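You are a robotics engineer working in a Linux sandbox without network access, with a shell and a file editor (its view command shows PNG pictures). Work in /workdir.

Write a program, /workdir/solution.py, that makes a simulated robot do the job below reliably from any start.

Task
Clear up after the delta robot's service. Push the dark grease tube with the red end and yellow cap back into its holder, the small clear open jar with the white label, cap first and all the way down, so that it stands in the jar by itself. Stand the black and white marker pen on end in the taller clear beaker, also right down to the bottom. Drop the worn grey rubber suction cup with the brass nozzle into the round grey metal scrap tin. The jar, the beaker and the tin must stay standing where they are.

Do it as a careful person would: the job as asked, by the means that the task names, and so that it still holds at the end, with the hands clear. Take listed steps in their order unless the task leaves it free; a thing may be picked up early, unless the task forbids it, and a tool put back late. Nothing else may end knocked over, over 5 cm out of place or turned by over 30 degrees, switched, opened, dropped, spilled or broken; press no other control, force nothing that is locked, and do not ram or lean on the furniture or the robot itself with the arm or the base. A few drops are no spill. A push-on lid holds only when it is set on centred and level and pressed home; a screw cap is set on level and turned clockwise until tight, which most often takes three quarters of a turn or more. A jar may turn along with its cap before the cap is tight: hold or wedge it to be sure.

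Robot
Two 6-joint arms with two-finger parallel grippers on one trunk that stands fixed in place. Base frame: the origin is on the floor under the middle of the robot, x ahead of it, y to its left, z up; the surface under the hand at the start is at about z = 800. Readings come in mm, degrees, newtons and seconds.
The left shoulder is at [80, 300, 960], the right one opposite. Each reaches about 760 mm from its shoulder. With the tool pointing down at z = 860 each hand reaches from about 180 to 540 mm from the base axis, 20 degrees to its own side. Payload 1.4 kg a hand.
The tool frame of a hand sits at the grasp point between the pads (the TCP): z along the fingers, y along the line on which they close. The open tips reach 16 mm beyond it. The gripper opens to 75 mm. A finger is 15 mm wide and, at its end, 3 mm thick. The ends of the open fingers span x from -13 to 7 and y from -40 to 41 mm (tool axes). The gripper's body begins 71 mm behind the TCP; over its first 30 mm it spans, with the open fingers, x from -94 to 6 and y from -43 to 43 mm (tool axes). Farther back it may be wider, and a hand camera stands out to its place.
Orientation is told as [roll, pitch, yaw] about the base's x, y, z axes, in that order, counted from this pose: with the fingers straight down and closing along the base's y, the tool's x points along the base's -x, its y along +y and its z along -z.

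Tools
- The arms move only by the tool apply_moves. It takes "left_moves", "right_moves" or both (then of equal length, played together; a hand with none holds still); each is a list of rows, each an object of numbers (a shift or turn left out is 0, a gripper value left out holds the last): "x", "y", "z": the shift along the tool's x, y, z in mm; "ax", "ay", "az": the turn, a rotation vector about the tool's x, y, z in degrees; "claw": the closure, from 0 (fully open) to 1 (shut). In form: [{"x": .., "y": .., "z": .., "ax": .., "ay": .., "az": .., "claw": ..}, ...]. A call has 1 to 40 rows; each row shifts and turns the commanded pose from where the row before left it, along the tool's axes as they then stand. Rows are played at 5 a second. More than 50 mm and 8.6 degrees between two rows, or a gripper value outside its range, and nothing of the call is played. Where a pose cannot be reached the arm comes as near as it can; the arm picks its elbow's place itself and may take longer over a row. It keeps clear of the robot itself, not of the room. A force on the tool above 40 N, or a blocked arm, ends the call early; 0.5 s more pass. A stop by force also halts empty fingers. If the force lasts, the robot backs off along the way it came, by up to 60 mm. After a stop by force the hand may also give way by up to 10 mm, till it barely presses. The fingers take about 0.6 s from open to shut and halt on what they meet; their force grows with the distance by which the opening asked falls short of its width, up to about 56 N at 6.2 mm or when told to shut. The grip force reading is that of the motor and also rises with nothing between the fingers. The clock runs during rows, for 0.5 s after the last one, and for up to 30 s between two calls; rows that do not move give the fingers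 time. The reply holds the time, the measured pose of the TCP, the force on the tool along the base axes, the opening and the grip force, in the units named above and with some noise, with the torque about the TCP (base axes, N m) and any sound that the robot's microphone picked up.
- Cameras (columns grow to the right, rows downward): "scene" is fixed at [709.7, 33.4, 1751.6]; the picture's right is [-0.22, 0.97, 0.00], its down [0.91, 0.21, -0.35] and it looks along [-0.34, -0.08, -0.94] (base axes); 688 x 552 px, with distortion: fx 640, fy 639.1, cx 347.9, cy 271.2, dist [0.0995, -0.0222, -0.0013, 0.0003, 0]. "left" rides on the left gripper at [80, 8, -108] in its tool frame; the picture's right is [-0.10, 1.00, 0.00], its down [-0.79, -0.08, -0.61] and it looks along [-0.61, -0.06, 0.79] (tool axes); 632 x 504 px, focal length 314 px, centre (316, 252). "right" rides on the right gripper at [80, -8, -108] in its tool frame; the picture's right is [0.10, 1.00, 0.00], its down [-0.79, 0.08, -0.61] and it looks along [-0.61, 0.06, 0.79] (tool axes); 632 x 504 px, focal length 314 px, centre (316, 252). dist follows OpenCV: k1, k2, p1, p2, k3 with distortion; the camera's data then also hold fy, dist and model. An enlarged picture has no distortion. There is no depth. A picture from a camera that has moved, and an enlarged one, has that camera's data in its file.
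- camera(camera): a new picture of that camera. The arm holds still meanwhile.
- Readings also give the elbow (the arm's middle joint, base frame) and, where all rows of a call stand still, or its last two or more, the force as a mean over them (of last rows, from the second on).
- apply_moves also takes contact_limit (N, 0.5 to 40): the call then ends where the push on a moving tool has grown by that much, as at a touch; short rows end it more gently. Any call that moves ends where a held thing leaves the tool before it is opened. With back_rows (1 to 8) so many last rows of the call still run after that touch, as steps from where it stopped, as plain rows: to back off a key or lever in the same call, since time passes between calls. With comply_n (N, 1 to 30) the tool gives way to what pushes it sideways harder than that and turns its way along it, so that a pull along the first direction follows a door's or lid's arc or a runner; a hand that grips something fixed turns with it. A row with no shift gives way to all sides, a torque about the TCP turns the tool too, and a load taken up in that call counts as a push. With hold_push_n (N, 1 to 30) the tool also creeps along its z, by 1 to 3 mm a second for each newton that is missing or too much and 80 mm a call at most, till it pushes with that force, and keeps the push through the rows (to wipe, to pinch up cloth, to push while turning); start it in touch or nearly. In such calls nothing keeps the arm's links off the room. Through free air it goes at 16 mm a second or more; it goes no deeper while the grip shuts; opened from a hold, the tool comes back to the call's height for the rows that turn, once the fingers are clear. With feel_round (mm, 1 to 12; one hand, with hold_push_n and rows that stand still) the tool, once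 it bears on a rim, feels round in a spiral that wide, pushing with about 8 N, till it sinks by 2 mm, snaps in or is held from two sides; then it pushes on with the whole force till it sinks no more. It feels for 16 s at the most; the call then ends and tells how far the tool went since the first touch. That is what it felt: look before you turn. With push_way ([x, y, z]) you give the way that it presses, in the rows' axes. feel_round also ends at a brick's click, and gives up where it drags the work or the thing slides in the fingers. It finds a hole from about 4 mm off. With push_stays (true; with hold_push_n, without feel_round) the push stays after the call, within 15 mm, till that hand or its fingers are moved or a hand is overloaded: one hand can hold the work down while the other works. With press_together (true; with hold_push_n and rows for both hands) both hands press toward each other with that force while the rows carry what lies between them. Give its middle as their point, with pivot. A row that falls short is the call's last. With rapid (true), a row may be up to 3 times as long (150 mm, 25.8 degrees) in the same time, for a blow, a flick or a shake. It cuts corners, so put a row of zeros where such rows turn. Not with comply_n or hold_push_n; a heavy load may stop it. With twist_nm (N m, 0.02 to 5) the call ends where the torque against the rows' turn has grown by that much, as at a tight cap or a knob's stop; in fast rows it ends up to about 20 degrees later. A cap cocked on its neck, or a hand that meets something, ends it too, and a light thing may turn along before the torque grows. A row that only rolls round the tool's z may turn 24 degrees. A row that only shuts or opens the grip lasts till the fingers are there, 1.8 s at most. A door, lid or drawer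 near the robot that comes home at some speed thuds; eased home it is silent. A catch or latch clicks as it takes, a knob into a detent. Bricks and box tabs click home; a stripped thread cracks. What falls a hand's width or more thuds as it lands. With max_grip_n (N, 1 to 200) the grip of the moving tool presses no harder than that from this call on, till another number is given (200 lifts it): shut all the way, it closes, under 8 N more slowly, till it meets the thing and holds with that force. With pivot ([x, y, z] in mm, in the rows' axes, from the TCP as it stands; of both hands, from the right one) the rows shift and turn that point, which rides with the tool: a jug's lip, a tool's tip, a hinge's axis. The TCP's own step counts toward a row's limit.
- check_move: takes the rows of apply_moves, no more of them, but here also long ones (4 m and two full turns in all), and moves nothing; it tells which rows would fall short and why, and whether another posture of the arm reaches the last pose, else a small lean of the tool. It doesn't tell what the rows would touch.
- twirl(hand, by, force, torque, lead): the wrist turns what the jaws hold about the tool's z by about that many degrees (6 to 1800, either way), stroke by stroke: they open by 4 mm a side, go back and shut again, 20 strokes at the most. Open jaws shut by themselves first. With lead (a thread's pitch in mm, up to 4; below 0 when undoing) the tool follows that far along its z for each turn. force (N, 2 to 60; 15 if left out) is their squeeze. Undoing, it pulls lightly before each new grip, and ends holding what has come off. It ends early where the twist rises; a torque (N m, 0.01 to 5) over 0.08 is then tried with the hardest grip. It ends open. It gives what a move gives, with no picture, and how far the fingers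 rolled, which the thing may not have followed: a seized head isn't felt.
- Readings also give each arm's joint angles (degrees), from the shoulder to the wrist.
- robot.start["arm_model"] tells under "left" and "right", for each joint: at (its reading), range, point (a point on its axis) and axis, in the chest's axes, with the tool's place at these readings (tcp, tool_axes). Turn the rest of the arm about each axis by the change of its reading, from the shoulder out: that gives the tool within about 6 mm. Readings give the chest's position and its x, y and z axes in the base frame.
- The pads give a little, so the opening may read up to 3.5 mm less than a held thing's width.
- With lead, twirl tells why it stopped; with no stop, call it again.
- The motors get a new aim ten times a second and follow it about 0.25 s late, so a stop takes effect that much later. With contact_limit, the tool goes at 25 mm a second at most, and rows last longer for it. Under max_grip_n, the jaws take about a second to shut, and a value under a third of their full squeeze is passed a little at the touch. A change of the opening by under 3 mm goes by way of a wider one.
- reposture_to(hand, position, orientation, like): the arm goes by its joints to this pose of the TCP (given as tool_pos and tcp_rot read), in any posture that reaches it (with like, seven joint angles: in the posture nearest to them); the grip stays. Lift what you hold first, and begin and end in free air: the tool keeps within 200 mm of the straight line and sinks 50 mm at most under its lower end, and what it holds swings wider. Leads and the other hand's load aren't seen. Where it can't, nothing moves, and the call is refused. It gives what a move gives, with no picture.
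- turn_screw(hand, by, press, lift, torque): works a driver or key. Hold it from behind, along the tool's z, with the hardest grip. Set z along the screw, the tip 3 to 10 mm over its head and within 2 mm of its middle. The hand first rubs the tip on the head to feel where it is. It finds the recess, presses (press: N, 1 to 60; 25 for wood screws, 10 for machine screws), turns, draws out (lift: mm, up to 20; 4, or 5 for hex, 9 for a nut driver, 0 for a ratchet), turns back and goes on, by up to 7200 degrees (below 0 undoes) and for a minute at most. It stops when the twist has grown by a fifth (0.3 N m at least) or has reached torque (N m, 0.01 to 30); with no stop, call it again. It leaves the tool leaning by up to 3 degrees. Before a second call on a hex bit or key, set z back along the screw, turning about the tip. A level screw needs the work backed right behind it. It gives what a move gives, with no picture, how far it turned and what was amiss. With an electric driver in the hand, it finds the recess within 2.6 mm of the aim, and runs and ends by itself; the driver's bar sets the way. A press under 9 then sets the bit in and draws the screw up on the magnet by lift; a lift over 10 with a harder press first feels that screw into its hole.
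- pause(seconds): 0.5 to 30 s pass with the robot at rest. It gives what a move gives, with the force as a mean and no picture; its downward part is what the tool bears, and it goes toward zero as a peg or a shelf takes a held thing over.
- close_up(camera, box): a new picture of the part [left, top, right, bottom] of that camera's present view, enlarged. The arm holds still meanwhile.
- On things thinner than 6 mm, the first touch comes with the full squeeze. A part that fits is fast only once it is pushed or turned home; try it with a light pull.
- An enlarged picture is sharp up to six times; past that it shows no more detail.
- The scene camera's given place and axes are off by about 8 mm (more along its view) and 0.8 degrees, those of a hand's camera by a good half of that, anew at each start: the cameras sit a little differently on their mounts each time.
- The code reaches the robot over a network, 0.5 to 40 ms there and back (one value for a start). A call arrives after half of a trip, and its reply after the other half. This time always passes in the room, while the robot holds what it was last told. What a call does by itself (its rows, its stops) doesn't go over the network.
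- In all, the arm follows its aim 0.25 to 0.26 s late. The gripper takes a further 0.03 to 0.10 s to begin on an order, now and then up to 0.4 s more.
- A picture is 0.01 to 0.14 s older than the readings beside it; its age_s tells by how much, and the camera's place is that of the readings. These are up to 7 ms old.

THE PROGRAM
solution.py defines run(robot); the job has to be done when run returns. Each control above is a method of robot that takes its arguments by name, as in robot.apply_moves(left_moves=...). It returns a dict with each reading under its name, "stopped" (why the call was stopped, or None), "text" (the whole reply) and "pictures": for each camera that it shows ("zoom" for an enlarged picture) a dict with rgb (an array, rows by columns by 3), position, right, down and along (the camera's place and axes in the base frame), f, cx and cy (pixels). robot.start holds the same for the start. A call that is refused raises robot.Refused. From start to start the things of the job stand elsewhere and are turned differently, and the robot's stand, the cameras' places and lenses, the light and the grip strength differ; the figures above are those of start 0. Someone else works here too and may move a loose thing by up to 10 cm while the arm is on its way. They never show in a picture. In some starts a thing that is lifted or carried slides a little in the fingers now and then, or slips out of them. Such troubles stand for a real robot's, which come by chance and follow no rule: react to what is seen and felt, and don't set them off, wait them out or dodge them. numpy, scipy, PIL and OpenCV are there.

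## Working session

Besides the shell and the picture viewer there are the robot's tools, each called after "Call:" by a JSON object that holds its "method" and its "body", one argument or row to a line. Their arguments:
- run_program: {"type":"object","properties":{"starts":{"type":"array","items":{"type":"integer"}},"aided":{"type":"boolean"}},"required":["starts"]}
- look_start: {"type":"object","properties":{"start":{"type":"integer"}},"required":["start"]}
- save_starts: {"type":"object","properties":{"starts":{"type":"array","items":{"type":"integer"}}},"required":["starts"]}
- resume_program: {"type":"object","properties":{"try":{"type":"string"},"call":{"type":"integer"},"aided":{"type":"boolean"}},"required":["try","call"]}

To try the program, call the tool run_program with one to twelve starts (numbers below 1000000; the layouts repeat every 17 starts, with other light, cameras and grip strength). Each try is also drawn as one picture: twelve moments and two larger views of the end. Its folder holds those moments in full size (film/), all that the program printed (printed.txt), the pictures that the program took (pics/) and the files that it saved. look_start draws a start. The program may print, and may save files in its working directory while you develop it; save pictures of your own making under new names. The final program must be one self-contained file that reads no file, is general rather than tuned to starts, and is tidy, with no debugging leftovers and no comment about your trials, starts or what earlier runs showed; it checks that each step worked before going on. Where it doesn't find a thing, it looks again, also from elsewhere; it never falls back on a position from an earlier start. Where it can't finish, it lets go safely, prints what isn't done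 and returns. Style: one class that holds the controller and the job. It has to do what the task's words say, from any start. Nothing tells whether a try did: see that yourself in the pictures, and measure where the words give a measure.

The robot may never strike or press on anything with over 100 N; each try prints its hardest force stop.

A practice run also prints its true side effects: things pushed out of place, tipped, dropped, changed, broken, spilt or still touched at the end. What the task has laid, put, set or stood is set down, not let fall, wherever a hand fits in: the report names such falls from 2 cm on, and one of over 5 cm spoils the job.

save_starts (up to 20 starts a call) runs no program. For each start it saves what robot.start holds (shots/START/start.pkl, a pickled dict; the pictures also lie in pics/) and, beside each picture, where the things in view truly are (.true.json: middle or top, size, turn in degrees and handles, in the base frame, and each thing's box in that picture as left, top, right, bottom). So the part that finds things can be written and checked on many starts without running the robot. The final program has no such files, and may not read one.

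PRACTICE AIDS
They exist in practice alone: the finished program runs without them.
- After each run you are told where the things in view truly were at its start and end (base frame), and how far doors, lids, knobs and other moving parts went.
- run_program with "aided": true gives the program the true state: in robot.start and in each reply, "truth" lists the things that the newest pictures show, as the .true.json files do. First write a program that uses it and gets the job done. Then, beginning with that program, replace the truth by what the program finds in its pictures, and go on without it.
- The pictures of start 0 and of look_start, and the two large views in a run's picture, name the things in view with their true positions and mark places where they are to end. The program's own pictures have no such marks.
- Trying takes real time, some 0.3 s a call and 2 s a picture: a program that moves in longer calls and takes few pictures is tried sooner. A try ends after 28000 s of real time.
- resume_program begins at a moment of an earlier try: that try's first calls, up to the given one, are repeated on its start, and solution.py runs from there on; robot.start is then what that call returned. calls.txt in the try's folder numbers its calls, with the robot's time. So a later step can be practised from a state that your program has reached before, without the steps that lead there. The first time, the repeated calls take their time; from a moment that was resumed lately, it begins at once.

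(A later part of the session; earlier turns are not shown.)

Call:
{"method": "run_program", "body": {
  "starts": [4080,4081,4082,4083,4084,4085,4086,4087,4088]
}}

```text
start 4080: the program ran to its end; ended at 197 s after 157 calls; force stops 0; side effects: none; picture: runs/035_start4080/film.png
truly, at the start (base frame, mm): grease tube middle [420.0, 150.0, 875.0], turned -90.0 degrees; nut jar middle [480.0, 20.0, 834.0], turned -90.0 degrees; worn suction cup middle [551.0, -209.0, 823.0], turned 54.0 degrees; scrap tin middle [653.0, -75.0, 830.0], turned -160.0 degrees; marker pen middle [370.0, -120.0, 809.0], turned -90.0 degrees; water beaker middle [506.0, -97.0, 850.0], turned 136.0 degrees; down key middle [538.0, -342.0, 867.0], slid to -0.0 (shut 0.0, open 4.0); out key middle [530.0, -435.0, 867.0], slid to -0.0 (shut 0.0, open 4.0); jog-left key middle [574.0, -392.0, 867.0], slid to -0.0 (shut 0.0, open 4.0); red reject tray middle [590.0, 300.0, 815.0], turned -93.0 degrees; up key middle [608.0, -342.0, 867.0], slid to -0.0 (shut 0.0, open 4.0); spray bottle middle [550.0, 460.0, 935.0], turned -10.0 degrees; spray bottle trigger middle [514.0, 466.0, 1025.0], turned to -0.0 degrees (shut 0.0, open 20.0); jog-right key middle [574.0, -478.0, 867.0], slid to -0.0 (shut 0.0, open 4.0); in key middle [616.0, -435.0, 867.0], slid to -0.0 (shut 0.0, open 4.0); sample tile middle [590.0, 135.0, 809.0], turned -89.0 degrees
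truly, at the end (base frame, mm): grease tube middle [482.0, 18.0, 879.0], turned -30.0 degrees; nut jar middle [480.0, 20.0, 834.0], turned -90.0 degrees; worn suction cup middle [671.0, -69.0, 837.0], turned 82.0 degrees; scrap tin middle [653.0, -75.0, 830.0], turned -160.0 degrees; marker pen middle [504.0, -97.0, 871.0], turned 14.0 degrees; water beaker middle [506.0, -97.0, 850.0], turned 136.0 degrees; spray bottle trigger middle [514.0, 466.0, 1025.0], turned to -0.0 degrees (shut 0.0, open 20.0); down key middle [538.0, -342.0, 867.0], slid to -0.0 (shut 0.0, open 4.0); out key middle [530.0, -435.0, 867.0], slid to -0.0 (shut 0.0, open 4.0); spray bottle middle [550.0, 460.0, 935.0], turned -10.0 degrees; jog-left key middle [574.0, -392.0, 867.0], slid to -0.0 (shut 0.0, open 4.0); up key middle [608.0, -342.0, 867.0], slid to -0.0 (shut 0.0, open 4.0); red reject tray middle [590.0, 300.0, 815.0], turned -93.0 degrees; jog-right key middle [574.0, -478.0, 867.0], slid to -0.0 (shut 0.0, open 4.0); home key middle [538.0, -530.0, 867.0], slid to -0.0 (shut 0.0, open 4.0); sample tile middle [590.0, 135.0, 809.0], turned -89.0 degrees
truly, parts that move: down key slides from 0 (shut) to 4 (open) mm: -0 at the start, -0 to -0 on the way, -0 at the end; out key slides from 0 (shut) to 4 (open) mm: -0 at the start, -0 to -0 on the way, -0 at the end; jog-left key slides from 0 (shut) to 4 (open) mm: -0 at the start, -0 to -0 on the way, -0 at the end; up key slides from 0 (shut) to 4 (open) mm: -0 at the start, -0 to -0 on the way, -0 at the end; spray bottle trigger turns from 0 (shut) to 20 (open) degrees: -0 at the start, -0 to -0 on the way, -0 at the end; jog-right key slides from 0 (shut) to 4 (open) mm: -0 at the start, -0 to -0 on the way, -0 at the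 end; in key slides from 0 (shut) to 4 (open) mm: -0 at the start, -0 to -0 on the way, -0 at the end; home key slides from 0 (shut) to 4 (open) mm: -0 at the start, -0 to -0 on the way, -0 at the end

start 4081: the program ran to its end; ended at 207 s after 156 calls; force stops 0; side effects: none; picture: runs/035_start4081/film.png
truly, at the start (base frame, mm): grease tube middle [420.0, 200.0, 875.0], turned -90.0 degrees; nut jar middle [480.0, 70.0, 834.0], turned -90.0 degrees; worn suction cup middle [473.0, -233.0, 823.0], turned 51.0 degrees; scrap tin middle [719.0, -103.0, 830.0], turned -131.0 degrees; marker pen middle [370.0, -70.0, 809.0], turned -90.0 degrees; water beaker middle [569.0, -111.0, 850.0], turned -166.0 degrees; down key middle [538.0, -292.0, 867.0], slid to -0.0 (shut 0.0, open 4.0); jog-left key middle [574.0, -342.0, 867.0], slid to -0.0 (shut 0.0, open 4.0); up key middle [608.0, -292.0, 867.0], slid to -0.0 (shut 0.0, open 4.0); red reject tray middle [590.0, 350.0, 815.0], turned -93.0 degrees; home key middle [538.0, -480.0, 867.0], slid to -0.0 (shut 0.0, open 4.0); sample tile middle [590.0, 185.0, 809.0], turned -89.0 degrees; blue tile tray middle [590.0, 185.0, 815.0], turned -88.0 degrees; spray bottle middle [550.0, 510.0, 935.0], turned -10.0 degrees; turn key middle [602.0, -480.0, 867.0], slid to -0.0 (shut 0.0, open 4.0); cycle stop key middle [538.0, -535.0, 867.0], slid to -0.0 (shut 0.0, open 4.0)
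truly, at the end (base frame, mm): grease tube middle [481.0, 67.0, 879.0], turned -30.0 degrees; nut jar middle [480.0, 70.0, 834.0], turned -90.0 degrees; worn suction cup middle [732.0, -89.0, 837.0], turned 142.0 degrees; scrap tin middle [719.0, -103.0, 830.0], turned -131.0 degrees; marker pen middle [572.0, -111.0, 871.0], turned 23.0 degrees; water beaker middle [569.0, -111.0, 850.0], turned -166.0 degrees; down key middle [538.0, -292.0, 867.0], slid to -0.0 (shut 0.0, open 4.0); out key middle [530.0, -385.0, 867.0], slid to -0.0 (shut 0.0, open 4.0); spray bottle trigger middle [514.0, 516.0, 1025.0], turned to -0.0 degrees (shut 0.0, open 20.0); jog-left key middle [574.0, -342.0, 867.0], slid to -0.0 (shut 0.0, open 4.0); home key middle [538.0, -480.0, 867.0], slid to -0.0 (shut 0.0, open 4.0); jog-right key middle [574.0, -428.0, 867.0], slid to -0.0 (shut 0.0, open 4.0); up key middle [608.0, -292.0, 867.0], slid to -0.0 (shut 0.0, open 4.0); spray bottle middle [550.0, 510.0, 935.0], turned -10.0 degrees; in key middle [616.0, -385.0, 867.0], slid to -0.0 (shut 0.0, open 4.0); red reject tray middle [590.0, 350.0, 815.0], turned -93.0 degrees
truly, parts that move: down key slides from 0 (shut) to 4 (open) mm: -0 at the start, -0 to -0 on the way, -0 at the end; jog-left key slides from 0 (shut) to 4 (open) mm: -0 at the start, -0 to -0 on the way, -0 at the end; up key slides from 0 (shut) to 4 (open) mm: -0 at the start, -0 to -0 on the way, -0 at the end; home key slides from 0 (shut) to 4 (open) mm: -0 at the start, -0 to -0 on the way, -0 at the end; turn key slides from 0 (shut) to 4 (open) mm: -0 at the start, -0 to -0 on the way, -0 at the end; cycle stop key slides from 0 (shut) to 4 (open) mm: -0 at the start, -0 to -0 on the way, -0 at the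 end; start key slides from 0 (shut) to 4 (open) mm: -0 at the start, -0 to -0 on the way, -0 at the end; reset key slides from 0 (shut) to 4 (open) mm: -0 at the start, -0 to -0 on the way, -0 at the end

start 4082: the program ran to its end; ended at 200 s after 158 calls; force stops 0; side effects: none; picture: runs/035_start4082/film.png
truly, at the start (base frame, mm): grease tube middle [420.0, 200.0, 875.0], turned -90.0 degrees; nut jar middle [480.0, 70.0, 834.0], turned -90.0 degrees; worn suction cup middle [562.0, -187.0, 823.0], turned 107.0 degrees; scrap tin middle [630.0, 42.0, 830.0], turned 1.0 degrees; marker pen middle [370.0, -70.0, 809.0], turned -90.0 degrees; water beaker middle [473.0, -95.0, 850.0], turned 72.0 degrees; down key middle [538.0, -292.0, 867.0], slid to -0.0 (shut 0.0, open 4.0); jog-left key middle [574.0, -342.0, 867.0], slid to -0.0 (shut 0.0, open 4.0); up key middle [608.0, -292.0, 867.0], slid to -0.0 (shut 0.0, open 4.0); red reject tray middle [590.0, 350.0, 815.0], turned -93.0 degrees; home key middle [538.0, -480.0, 867.0], slid to -0.0 (shut 0.0, open 4.0); in key middle [616.0, -385.0, 867.0], slid to -0.0 (shut 0.0, open 4.0); sample tile middle [590.0, 185.0, 809.0], turned -89.0 degrees; blue tile tray middle [590.0, 185.0, 815.0], turned -88.0 degrees; spray bottle middle [550.0, 510.0, 935.0], turned -10.0 degrees; turn key middle [602.0, -480.0, 867.0], slid to -0.0 (shut 0.0, open 4.0)
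truly, at the end (base frame, mm): grease tube middle [485.0, 67.0, 879.0], turned -30.0 degrees; nut jar middle [480.0, 70.0, 834.0], turned -90.0 degrees; worn suction cup middle [639.0, 49.0, 838.0], turned -158.0 degrees; scrap tin middle [630.0, 42.0, 830.0], turned 1.0 degrees; marker pen middle [476.0, -95.0, 871.0], turned 34.0 degrees; water beaker middle [473.0, -95.0, 850.0], turned 72.0 degrees; down key middle [538.0, -292.0, 867.0], slid to -0.0 (shut 0.0, open 4.0); out key middle [530.0, -385.0, 867.0], slid to -0.0 (shut 0.0, open 4.0); spray bottle trigger middle [514.0, 516.0, 1025.0], turned to -0.0 degrees (shut 0.0, open 20.0); jog-left key middle [574.0, -342.0, 867.0], slid to -0.0 (shut 0.0, open 4.0); home key middle [538.0, -480.0, 867.0], slid to -0.0 (shut 0.0, open 4.0); jog-right key middle [574.0, -428.0, 867.0], slid to -0.0 (shut 0.0, open 4.0); up key middle [608.0, -292.0, 867.0], slid to -0.0 (shut 0.0, open 4.0); spray bottle middle [550.0, 510.0, 935.0], turned -10.0 degrees; red reject tray middle [590.0, 350.0, 815.0], turned -93.0 degrees; sample tile middle [590.0, 185.0, 809.0], turned -89.0 degrees
truly, parts that move: down key slides from 0 (shut) to 4 (open) mm: -0 at the start, -0 to -0 on the way, -0 at the end; jog-left key slides from 0 (shut) to 4 (open) mm: -0 at the start, -0 to -0 on the way, -0 at the end; up key slides from 0 (shut) to 4 (open) mm: -0 at the start, -0 to -0 on the way, -0 at the end; home key slides from 0 (shut) to 4 (open) mm: -0 at the start, -0 to -0 on the way, -0 at the end; in key slides from 0 (shut) to 4 (open) mm: -0 at the start, -0 to -0 on the way, -0 at the end; turn key slides from 0 (shut) to 4 (open) mm: -0 at the start, -0 to -0 on the way, -0 at the end; cycle stop key slides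 from 0 (shut) to 4 (open) mm: -0 at the start, -0 to -0 on the way, -0 at the end; start key slides from 0 (shut) to 4 (open) mm: -0 at the start, -0 to -0 on the way, -0 at the end

start 4083: the program ran to its end; ended at 192 s after 145 calls; force stops 0; side effects: none; picture: runs/035_start4083/film.png
truly, at the start (base frame, mm): grease tube middle [420.0, 200.0, 875.0], turned -90.0 degrees; nut jar middle [480.0, 70.0, 834.0], turned -90.0 degrees; worn suction cup middle [579.0, -135.0, 823.0], turned -68.0 degrees; scrap tin middle [683.0, -10.0, 830.0], turned -148.0 degrees; marker pen middle [370.0, -70.0, 809.0], turned -90.0 degrees; water beaker middle [476.0, -103.0, 850.0], turned 61.0 degrees; down key middle [538.0, -292.0, 867.0], slid to -0.0 (shut 0.0, open 4.0); out key middle [530.0, -385.0, 867.0], slid to -0.0 (shut 0.0, open 4.0); jog-left key middle [574.0, -342.0, 867.0], slid to -0.0 (shut 0.0, open 4.0); up key middle [608.0, -292.0, 867.0], slid to -0.0 (shut 0.0, open 4.0); red reject tray middle [590.0, 350.0, 815.0], turned -93.0 degrees; jog-right key middle [574.0, -428.0, 867.0], slid to -0.0 (shut 0.0, open 4.0); home key middle [538.0, -480.0, 867.0], slid to -0.0 (shut 0.0, open 4.0); in key middle [616.0, -385.0, 867.0], slid to -0.0 (shut 0.0, open 4.0); sample tile middle [590.0, 185.0, 809.0], turned -89.0 degrees; blue tile tray middle [590.0, 185.0, 815.0], turned -88.0 degrees
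truly, at the end (base frame, mm): grease tube middle [483.0, 66.0, 879.0], turned -30.0 degrees; nut jar middle [480.0, 70.0, 834.0], turned -90.0 degrees; worn suction cup middle [689.0, -10.0, 848.0], turned -123.0 degrees; scrap tin middle [683.0, -10.0, 830.0], turned -148.0 degrees; marker pen middle [476.0, -103.0, 871.0], turned 23.0 degrees; water beaker middle [476.0, -103.0, 850.0], turned 61.0 degrees; down key middle [538.0, -292.0, 867.0], slid to -0.0 (shut 0.0, open 4.0); out key middle [530.0, -385.0, 867.0], slid to -0.0 (shut 0.0, open 4.0); spray bottle trigger middle [514.0, 516.0, 1025.0], turned to -0.0 degrees (shut 0.0, open 20.0); jog-left key middle [574.0, -342.0, 867.0], slid to -0.0 (shut 0.0, open 4.0); home key middle [538.0, -480.0, 867.0], slid to -0.0 (shut 0.0, open 4.0); jog-right key middle [574.0, -428.0, 867.0], slid to -0.0 (shut 0.0, open 4.0); up key middle [608.0, -292.0, 867.0], slid to -0.0 (shut 0.0, open 4.0); spray bottle middle [550.0, 510.0, 935.0], turned -10.0 degrees; red reject tray middle [590.0, 350.0, 815.0], turned -93.0 degrees; sample tile middle [590.0, 185.0, 809.0], turned -89.0 degrees
truly, parts that move: down key slides from 0 (shut) to 4 (open) mm: -0 at the start, -0 to -0 on the way, -0 at the end; out key slides from 0 (shut) to 4 (open) mm: -0 at the start, -0 to -0 on the way, -0 at the end; jog-left key slides from 0 (shut) to 4 (open) mm: -0 at the start, -0 to -0 on the way, -0 at the end; up key slides from 0 (shut) to 4 (open) mm: -0 at the start, -0 to -0 on the way, -0 at the end; jog-right key slides from 0 (shut) to 4 (open) mm: -0 at the start, -0 to -0 on the way, -0 at the end; home key slides from 0 (shut) to 4 (open) mm: -0 at the start, -0 to -0 on the way, -0 at the end; in key slides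 from 0 (shut) to 4 (open) mm: -0 at the start, -0 to -0 on the way, -0 at the end; turn key slides from 0 (shut) to 4 (open) mm: -0 at the start, -0 to -0 on the way, -0 at the end

start 4084: the program ran to its end; ended at 208 s after 154 calls; force stops 0; side effects: none; picture: runs/035_start4084/film.png
truly, at the start (base frame, mm): grease tube middle [420.0, 200.0, 875.0], turned -90.0 degrees; nut jar middle [480.0, 70.0, 834.0], turned -90.0 degrees; worn suction cup middle [526.0, -177.0, 823.0], turned 81.0 degrees; scrap tin middle [641.0, -113.0, 830.0], turned -102.0 degrees; marker pen middle [370.0, -70.0, 809.0], turned -90.0 degrees; water beaker middle [473.0, -85.0, 850.0], turned -157.0 degrees; down key middle [538.0, -292.0, 867.0], slid to -0.0 (shut 0.0, open 4.0); jog-left key middle [574.0, -342.0, 867.0], slid to -0.0 (shut 0.0, open 4.0); up key middle [608.0, -292.0, 867.0], slid to -0.0 (shut 0.0, open 4.0); red reject tray middle [590.0, 350.0, 815.0], turned -93.0 degrees; home key middle [538.0, -480.0, 867.0], slid to -0.0 (shut 0.0, open 4.0); in key middle [616.0, -385.0, 867.0], slid to -0.0 (shut 0.0, open 4.0); sample tile middle [590.0, 185.0, 809.0], turned -89.0 degrees; blue tile tray middle [590.0, 185.0, 815.0], turned -88.0 degrees; spray bottle middle [550.0, 510.0, 935.0], turned -10.0 degrees; turn key middle [602.0, -480.0, 867.0], slid to -0.0 (shut 0.0, open 4.0)
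truly, at the end (base frame, mm): grease tube middle [480.0, 69.0, 879.0], turned -30.0 degrees; nut jar middle [480.0, 70.0, 834.0], turned -90.0 degrees; worn suction cup middle [651.0, -105.0, 838.0], turned 75.0 degrees; scrap tin middle [641.0, -113.0, 830.0], turned -102.0 degrees; marker pen middle [477.0, -87.0, 871.0], turned 32.0 degrees; water beaker middle [473.0, -85.0, 850.0], turned -157.0 degrees; down key middle [538.0, -292.0, 867.0], slid to -0.0 (shut 0.0, open 4.0); out key middle [530.0, -385.0, 867.0], slid to -0.0 (shut 0.0, open 4.0); spray bottle trigger middle [514.0, 516.0, 1025.0], turned to -0.0 degrees (shut 0.0, open 20.0); jog-left key middle [574.0, -342.0, 867.0], slid to -0.0 (shut 0.0, open 4.0); home key middle [538.0, -480.0, 867.0], slid to -0.0 (shut 0.0, open 4.0); up key middle [608.0, -292.0, 867.0], slid to -0.0 (shut 0.0, open 4.0); jog-right key middle [574.0, -428.0, 867.0], slid to -0.0 (shut 0.0, open 4.0); spray bottle middle [550.0, 510.0, 935.0], turned -10.0 degrees; red reject tray middle [590.0, 350.0, 815.0], turned -93.0 degrees; in key middle [616.0, -385.0, 867.0], slid to -0.0 (shut 0.0, open 4.0)
truly, parts that move: down key slides from 0 (shut) to 4 (open) mm: -0 at the start, -0 to -0 on the way, -0 at the end; jog-left key slides from 0 (shut) to 4 (open) mm: -0 at the start, -0 to -0 on the way, -0 at the end; up key slides from 0 (shut) to 4 (open) mm: -0 at the start, -0 to -0 on the way, -0 at the end; home key slides from 0 (shut) to 4 (open) mm: -0 at the start, -0 to -0 on the way, -0 at the end; in key slides from 0 (shut) to 4 (open) mm: -0 at the start, -0 to -0 on the way, -0 at the end; turn key slides from 0 (shut) to 4 (open) mm: -0 at the start, -0 to -0 on the way, -0 at the end; cycle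 stop key slides from 0 (shut) to 4 (open) mm: -0 at the start, -0 to -0 on the way, -0 at the end; start key slides from 0 (shut) to 4 (open) mm: -0 at the start, -0 to -0 on the way, -0 at the end

start 4085: the program ran to its end; ended at 199 s after 161 calls; force stops 0; side effects: none; picture: runs/035_start4085/film.png
truly, at the start (base frame, mm): grease tube middle [420.0, 200.0, 875.0], turned -90.0 degrees; nut jar middle [480.0, 70.0, 834.0], turned -90.0 degrees; worn suction cup middle [568.0, -163.0, 823.0], turned -99.0 degrees; scrap tin middle [728.0, -80.0, 830.0], turned 142.0 degrees; marker pen middle [370.0, -70.0, 809.0], turned -90.0 degrees; water beaker middle [595.0, -22.0, 850.0], turned -52.0 degrees; down key middle [538.0, -292.0, 867.0], slid to -0.0 (shut 0.0, open 4.0); out key middle [530.0, -385.0, 867.0], slid to -0.0 (shut 0.0, open 4.0); jog-left key middle [574.0, -342.0, 867.0], slid to -0.0 (shut 0.0, open 4.0); red reject tray middle [590.0, 350.0, 815.0], turned -93.0 degrees; up key middle [608.0, -292.0, 867.0], slid to -0.0 (shut 0.0, open 4.0); jog-right key middle [574.0, -428.0, 867.0], slid to -0.0 (shut 0.0, open 4.0); home key middle [538.0, -480.0, 867.0], slid to -0.0 (shut 0.0, open 4.0); in key middle [616.0, -385.0, 867.0], slid to -0.0 (shut 0.0, open 4.0); sample tile middle [590.0, 185.0, 809.0], turned -89.0 degrees; blue tile tray middle [590.0, 185.0, 815.0], turned -88.0 degrees
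truly, at the end (base frame, mm): grease tube middle [483.0, 67.0, 879.0], turned -30.0 degrees; nut jar middle [480.0, 70.0, 834.0], turned -90.0 degrees; worn suction cup middle [744.0, -88.0, 838.0], turned -89.0 degrees; scrap tin middle [728.0, -80.0, 830.0], turned 141.0 degrees; marker pen middle [594.0, -20.0, 871.0], turned 37.0 degrees; water beaker middle [594.0, -22.0, 850.0], turned -51.0 degrees; down key middle [538.0, -292.0, 867.0], slid to -0.0 (shut 0.0, open 4.0); out key middle [530.0, -385.0, 867.0], slid to -0.0 (shut 0.0, open 4.0); spray bottle trigger middle [514.0, 516.0, 1025.0], turned to -0.0 degrees (shut 0.0, open 20.0); jog-left key middle [574.0, -342.0, 867.0], slid to -0.0 (shut 0.0, open 4.0); home key middle [538.0, -480.0, 867.0], slid to -0.0 (shut 0.0, open 4.0); up key middle [608.0, -292.0, 867.0], slid to -0.0 (shut 0.0, open 4.0); jog-right key middle [574.0, -428.0, 867.0], slid to -0.0 (shut 0.0, open 4.0); spray bottle middle [550.0, 510.0, 935.0], turned -10.0 degrees; red reject tray middle [590.0, 350.0, 815.0], turned -93.0 degrees; in key middle [616.0, -385.0, 867.0], slid to -0.0 (shut 0.0, open 4.0)
truly, parts that move: down key slides from 0 (shut) to 4 (open) mm: -0 at the start, -0 to -0 on the way, -0 at the end; out key slides from 0 (shut) to 4 (open) mm: -0 at the start, -0 to -0 on the way, -0 at the end; jog-left key slides from 0 (shut) to 4 (open) mm: -0 at the start, -0 to -0 on the way, -0 at the end; up key slides from 0 (shut) to 4 (open) mm: -0 at the start, -0 to -0 on the way, -0 at the end; jog-right key slides from 0 (shut) to 4 (open) mm: -0 at the start, -0 to -0 on the way, -0 at the end; home key slides from 0 (shut) to 4 (open) mm: -0 at the start, -0 to -0 on the way, -0 at the end; in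 key slides from 0 (shut) to 4 (open) mm: -0 at the start, -0 to -0 on the way, -0 at the end; turn key slides from 0 (shut) to 4 (open) mm: -0 at the start, -0 to -0 on the way, -0 at the end

start 4086: the program ran to its end; ended at 192 s after 150 calls; force stops 0; side effects: none; picture: runs/035_start4086/film.png
truly, at the start (base frame, mm): grease tube middle [420.0, 200.0, 875.0], turned -90.0 degrees; nut jar middle [480.0, 70.0, 834.0], turned -90.0 degrees; worn suction cup middle [597.0, -211.0, 823.0], turned -100.0 degrees; scrap tin middle [685.0, -67.0, 830.0], turned 9.0 degrees; marker pen middle [370.0, -70.0, 809.0], turned -90.0 degrees; water beaker middle [511.0, -40.0, 850.0], turned 8.0 degrees; down key middle [538.0, -292.0, 867.0], slid to -0.0 (shut 0.0, open 4.0); up key middle [608.0, -292.0, 867.0], slid to -0.0 (shut 0.0, open 4.0); red reject tray middle [590.0, 350.0, 815.0], turned -93.0 degrees; home key middle [538.0, -480.0, 867.0], slid to -0.0 (shut 0.0, open 4.0); sample tile middle [590.0, 185.0, 809.0], turned -89.0 degrees; blue tile tray middle [590.0, 185.0, 815.0], turned -88.0 degrees; spray bottle middle [550.0, 510.0, 935.0], turned -10.0 degrees; turn key middle [602.0, -480.0, 867.0], slid to -0.0 (shut 0.0, open 4.0); cycle stop key middle [538.0, -535.0, 867.0], slid to -0.0 (shut 0.0, open 4.0); spray bottle trigger middle [514.0, 516.0, 1025.0], turned to -0.0 degrees (shut 0.0, open 20.0)
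truly, at the end (base frame, mm): grease tube middle [484.0, 67.0, 879.0], turned -30.0 degrees; nut jar middle [480.0, 70.0, 834.0], turned -90.0 degrees; worn suction cup middle [704.0, -63.0, 838.0], turned -25.0 degrees; scrap tin middle [685.0, -67.0, 830.0], turned 9.0 degrees; marker pen middle [511.0, -39.0, 871.0], turned 34.0 degrees; water beaker middle [511.0, -40.0, 850.0], turned 8.0 degrees; down key middle [538.0, -292.0, 867.0], slid to -0.0 (shut 0.0, open 4.0); out key middle [530.0, -385.0, 867.0], slid to -0.0 (shut 0.0, open 4.0); jog-left key middle [574.0, -342.0, 867.0], slid to -0.0 (shut 0.0, open 4.0); spray bottle trigger middle [514.0, 516.0, 1025.0], turned to -0.0 degrees (shut 0.0, open 20.0); home key middle [538.0, -480.0, 867.0], slid to -0.0 (shut 0.0, open 4.0); jog-right key middle [574.0, -428.0, 867.0], slid to -0.0 (shut 0.0, open 4.0); up key middle [608.0, -292.0, 867.0], slid to -0.0 (shut 0.0, open 4.0); spray bottle middle [550.0, 510.0, 935.0], turned -10.0 degrees; in key middle [616.0, -385.0, 867.0], slid to -0.0 (shut 0.0, open 4.0); red reject tray middle [590.0, 350.0, 815.0], turned -93.0 degrees
truly, parts that move: down key slides from 0 (shut) to 4 (open) mm: -0 at the start, -0 to -0 on the way, -0 at the end; up key slides from 0 (shut) to 4 (open) mm: -0 at the start, -0 to -0 on the way, -0 at the end; home key slides from 0 (shut) to 4 (open) mm: -0 at the start, -0 to -0 on the way, -0 at the end; turn key slides from 0 (shut) to 4 (open) mm: -0 at the start, -0 to -0 on the way, -0 at the end; cycle stop key slides from 0 (shut) to 4 (open) mm: -0 at the start, -0 to -0 on the way, -0 at the end; spray bottle trigger turns from 0 (shut) to 20 (open) degrees: -0 at the start, -0 to -0 on the way, -0 at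 the end; start key slides from 0 (shut) to 4 (open) mm: -0 at the start, -0 to -0 on the way, -0 at the end; reset key slides from 0 (shut) to 4 (open) mm: -0 at the start, -0 to -0 on the way, -0 at the end

start 4087: the program ran to its end; ended at 203 s after 150 calls; force stops 0; side effects: none; picture: runs/035_start4087/film.png
truly, at the start (base frame, mm): grease tube middle [420.0, 250.0, 875.0], turned -90.0 degrees; nut jar middle [480.0, 120.0, 834.0], turned -90.0 degrees; worn suction cup middle [519.0, -153.0, 823.0], turned 87.0 degrees; scrap tin middle [592.0, 58.0, 830.0], turned 105.0 degrees; marker pen middle [370.0, -20.0, 809.0], turned -90.0 degrees; water beaker middle [609.0, -103.0, 850.0], turned 22.0 degrees; out key middle [530.0, -335.0, 867.0], slid to -0.0 (shut 0.0, open 4.0); down key middle [538.0, -242.0, 867.0], slid to -0.0 (shut 0.0, open 4.0); jog-left key middle [574.0, -292.0, 867.0], slid to -0.0 (shut 0.0, open 4.0); up key middle [608.0, -242.0, 867.0], slid to -0.0 (shut 0.0, open 4.0); in key middle [616.0, -335.0, 867.0], slid to -0.0 (shut 0.0, open 4.0); cycle stop key middle [538.0, -485.0, 867.0], slid to -0.0 (shut 0.0, open 4.0); turn key middle [602.0, -430.0, 867.0], slid to -0.0 (shut 0.0, open 4.0); start key middle [602.0, -485.0, 867.0], slid to -0.0 (shut 0.0, open 4.0); reset key middle [538.0, -540.0, 867.0], slid to -0.0 (shut 0.0, open 4.0); sample tile middle [590.0, 235.0, 809.0], turned -89.0 degrees
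truly, at the end (base frame, mm): grease tube middle [480.0, 124.0, 879.0], turned -139.0 degrees; nut jar middle [480.0, 120.0, 834.0], turned -90.0 degrees; worn suction cup middle [602.0, 62.0, 838.0], turned 157.0 degrees; scrap tin middle [592.0, 58.0, 830.0], turned 105.0 degrees; marker pen middle [610.0, -103.0, 871.0], turned 26.0 degrees; water beaker middle [609.0, -103.0, 850.0], turned 22.0 degrees; out key middle [530.0, -335.0, 867.0], slid to -0.0 (shut 0.0, open 4.0); down key middle [538.0, -242.0, 867.0], slid to -0.0 (shut 0.0, open 4.0); jog-left key middle [574.0, -292.0, 867.0], slid to -0.0 (shut 0.0, open 4.0); home key middle [538.0, -430.0, 867.0], slid to -0.0 (shut 0.0, open 4.0); jog-right key middle [574.0, -378.0, 867.0], slid to -0.0 (shut 0.0, open 4.0); cycle stop key middle [538.0, -485.0, 867.0], slid to -0.0 (shut 0.0, open 4.0); up key middle [608.0, -242.0, 867.0], slid to -0.0 (shut 0.0, open 4.0); spray bottle trigger middle [514.0, 566.0, 1025.0], turned to -0.0 degrees (shut 0.0, open 20.0); in key middle [616.0, -335.0, 867.0], slid to -0.0 (shut 0.0, open 4.0); sample tile middle [590.0, 235.0, 809.0], turned -89.0 degrees
truly, parts that move: out key slides from 0 (shut) to 4 (open) mm: -0 at the start, -0 to -0 on the way, -0 at the end; down key slides from 0 (shut) to 4 (open) mm: -0 at the start, -0 to -0 on the way, -0 at the end; jog-left key slides from 0 (shut) to 4 (open) mm: -0 at the start, -0 to -0 on the way, -0 at the end; up key slides from 0 (shut) to 4 (open) mm: -0 at the start, -0 to -0 on the way, -0 at the end; in key slides from 0 (shut) to 4 (open) mm: -0 at the start, -0 to -0 on the way, -0 at the end; cycle stop key slides from 0 (shut) to 4 (open) mm: -0 at the start, -0 to -0 on the way, -0 at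 the end; turn key slides from 0 (shut) to 4 (open) mm: -0 at the start, -0 to -0 on the way, -0 at the end; start key slides from 0 (shut) to 4 (open) mm: -0 at the start, -0 to -0 on the way, -0 at the end

start 4088: the program ran to its end; ended at 191 s after 147 calls; force stops 0; side effects: none; picture: runs/035_start4088/film.png
truly, at the start (base frame, mm): grease tube middle [420.0, 250.0, 875.0], turned -90.0 degrees; nut jar middle [480.0, 120.0, 834.0], turned -90.0 degrees; worn suction cup middle [478.0, -81.0, 823.0], turned 115.0 degrees; scrap tin middle [579.0, 2.0, 830.0], turned -174.0 degrees; marker pen middle [370.0, -20.0, 809.0], turned -90.0 degrees; water beaker middle [577.0, -124.0, 850.0], turned -123.0 degrees; out key middle [530.0, -335.0, 867.0], slid to -0.0 (shut 0.0, open 4.0); down key middle [538.0, -242.0, 867.0], slid to -0.0 (shut 0.0, open 4.0); jog-left key middle [574.0, -292.0, 867.0], slid to -0.0 (shut 0.0, open 4.0); home key middle [538.0, -430.0, 867.0], slid to -0.0 (shut 0.0, open 4.0); up key middle [608.0, -242.0, 867.0], slid to -0.0 (shut 0.0, open 4.0); cycle stop key middle [538.0, -485.0, 867.0], slid to -0.0 (shut 0.0, open 4.0); turn key middle [602.0, -430.0, 867.0], slid to -0.0 (shut 0.0, open 4.0); start key middle [602.0, -485.0, 867.0], slid to -0.0 (shut 0.0, open 4.0); reset key middle [538.0, -540.0, 867.0], slid to -0.0 (shut 0.0, open 4.0); sample tile middle [590.0, 235.0, 809.0], turned -89.0 degrees
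truly, at the end (base frame, mm): grease tube middle [483.0, 119.0, 879.0], turned -21.0 degrees; nut jar middle [480.0, 120.0, 834.0], turned -90.0 degrees; worn suction cup middle [588.0, 11.0, 838.0], turned 134.0 degrees; scrap tin middle [580.0, 3.0, 830.0], turned -174.0 degrees; marker pen middle [578.0, -123.0, 871.0], turned 14.0 degrees; water beaker middle [577.0, -124.0, 850.0], turned -123.0 degrees; out key middle [530.0, -335.0, 867.0], slid to -0.0 (shut 0.0, open 4.0); down key middle [538.0, -242.0, 867.0], slid to -0.0 (shut 0.0, open 4.0); jog-left key middle [574.0, -292.0, 867.0], slid to -0.0 (shut 0.0, open 4.0); home key middle [538.0, -430.0, 867.0], slid to -0.0 (shut 0.0, open 4.0); jog-right key middle [574.0, -378.0, 867.0], slid to -0.0 (shut 0.0, open 4.0); cycle stop key middle [538.0, -485.0, 867.0], slid to -0.0 (shut 0.0, open 4.0); up key middle [608.0, -242.0, 867.0], slid to -0.0 (shut 0.0, open 4.0); spray bottle trigger middle [514.0, 566.0, 1025.0], turned to -0.0 degrees (shut 0.0, open 20.0); in key middle [616.0, -335.0, 867.0], slid to -0.0 (shut 0.0, open 4.0); sample tile middle [590.0, 235.0, 809.0], turned -89.0 degrees
truly, parts that move: out key slides from 0 (shut) to 4 (open) mm: -0 at the start, -0 to -0 on the way, -0 at the end; down key slides from 0 (shut) to 4 (open) mm: -0 at the start, -0 to -0 on the way, -0 at the end; jog-left key slides from 0 (shut) to 4 (open) mm: -0 at the start, -0 to -0 on the way, -0 at the end; home key slides from 0 (shut) to 4 (open) mm: -0 at the start, -0 to -0 on the way, -0 at the end; up key slides from 0 (shut) to 4 (open) mm: -0 at the start, -0 to -0 on the way, -0 at the end; cycle stop key slides from 0 (shut) to 4 (open) mm: -0 at the start, -0 to -0 on the way, -0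 at the end; turn key slides from 0 (shut) to 4 (open) mm: -0 at the start, -0 to -0 on the way, -0 at the end; start key slides from 0 (shut) to 4 (open) mm: -0 at the start, -0 to -0 on the way, -0 at the end
```

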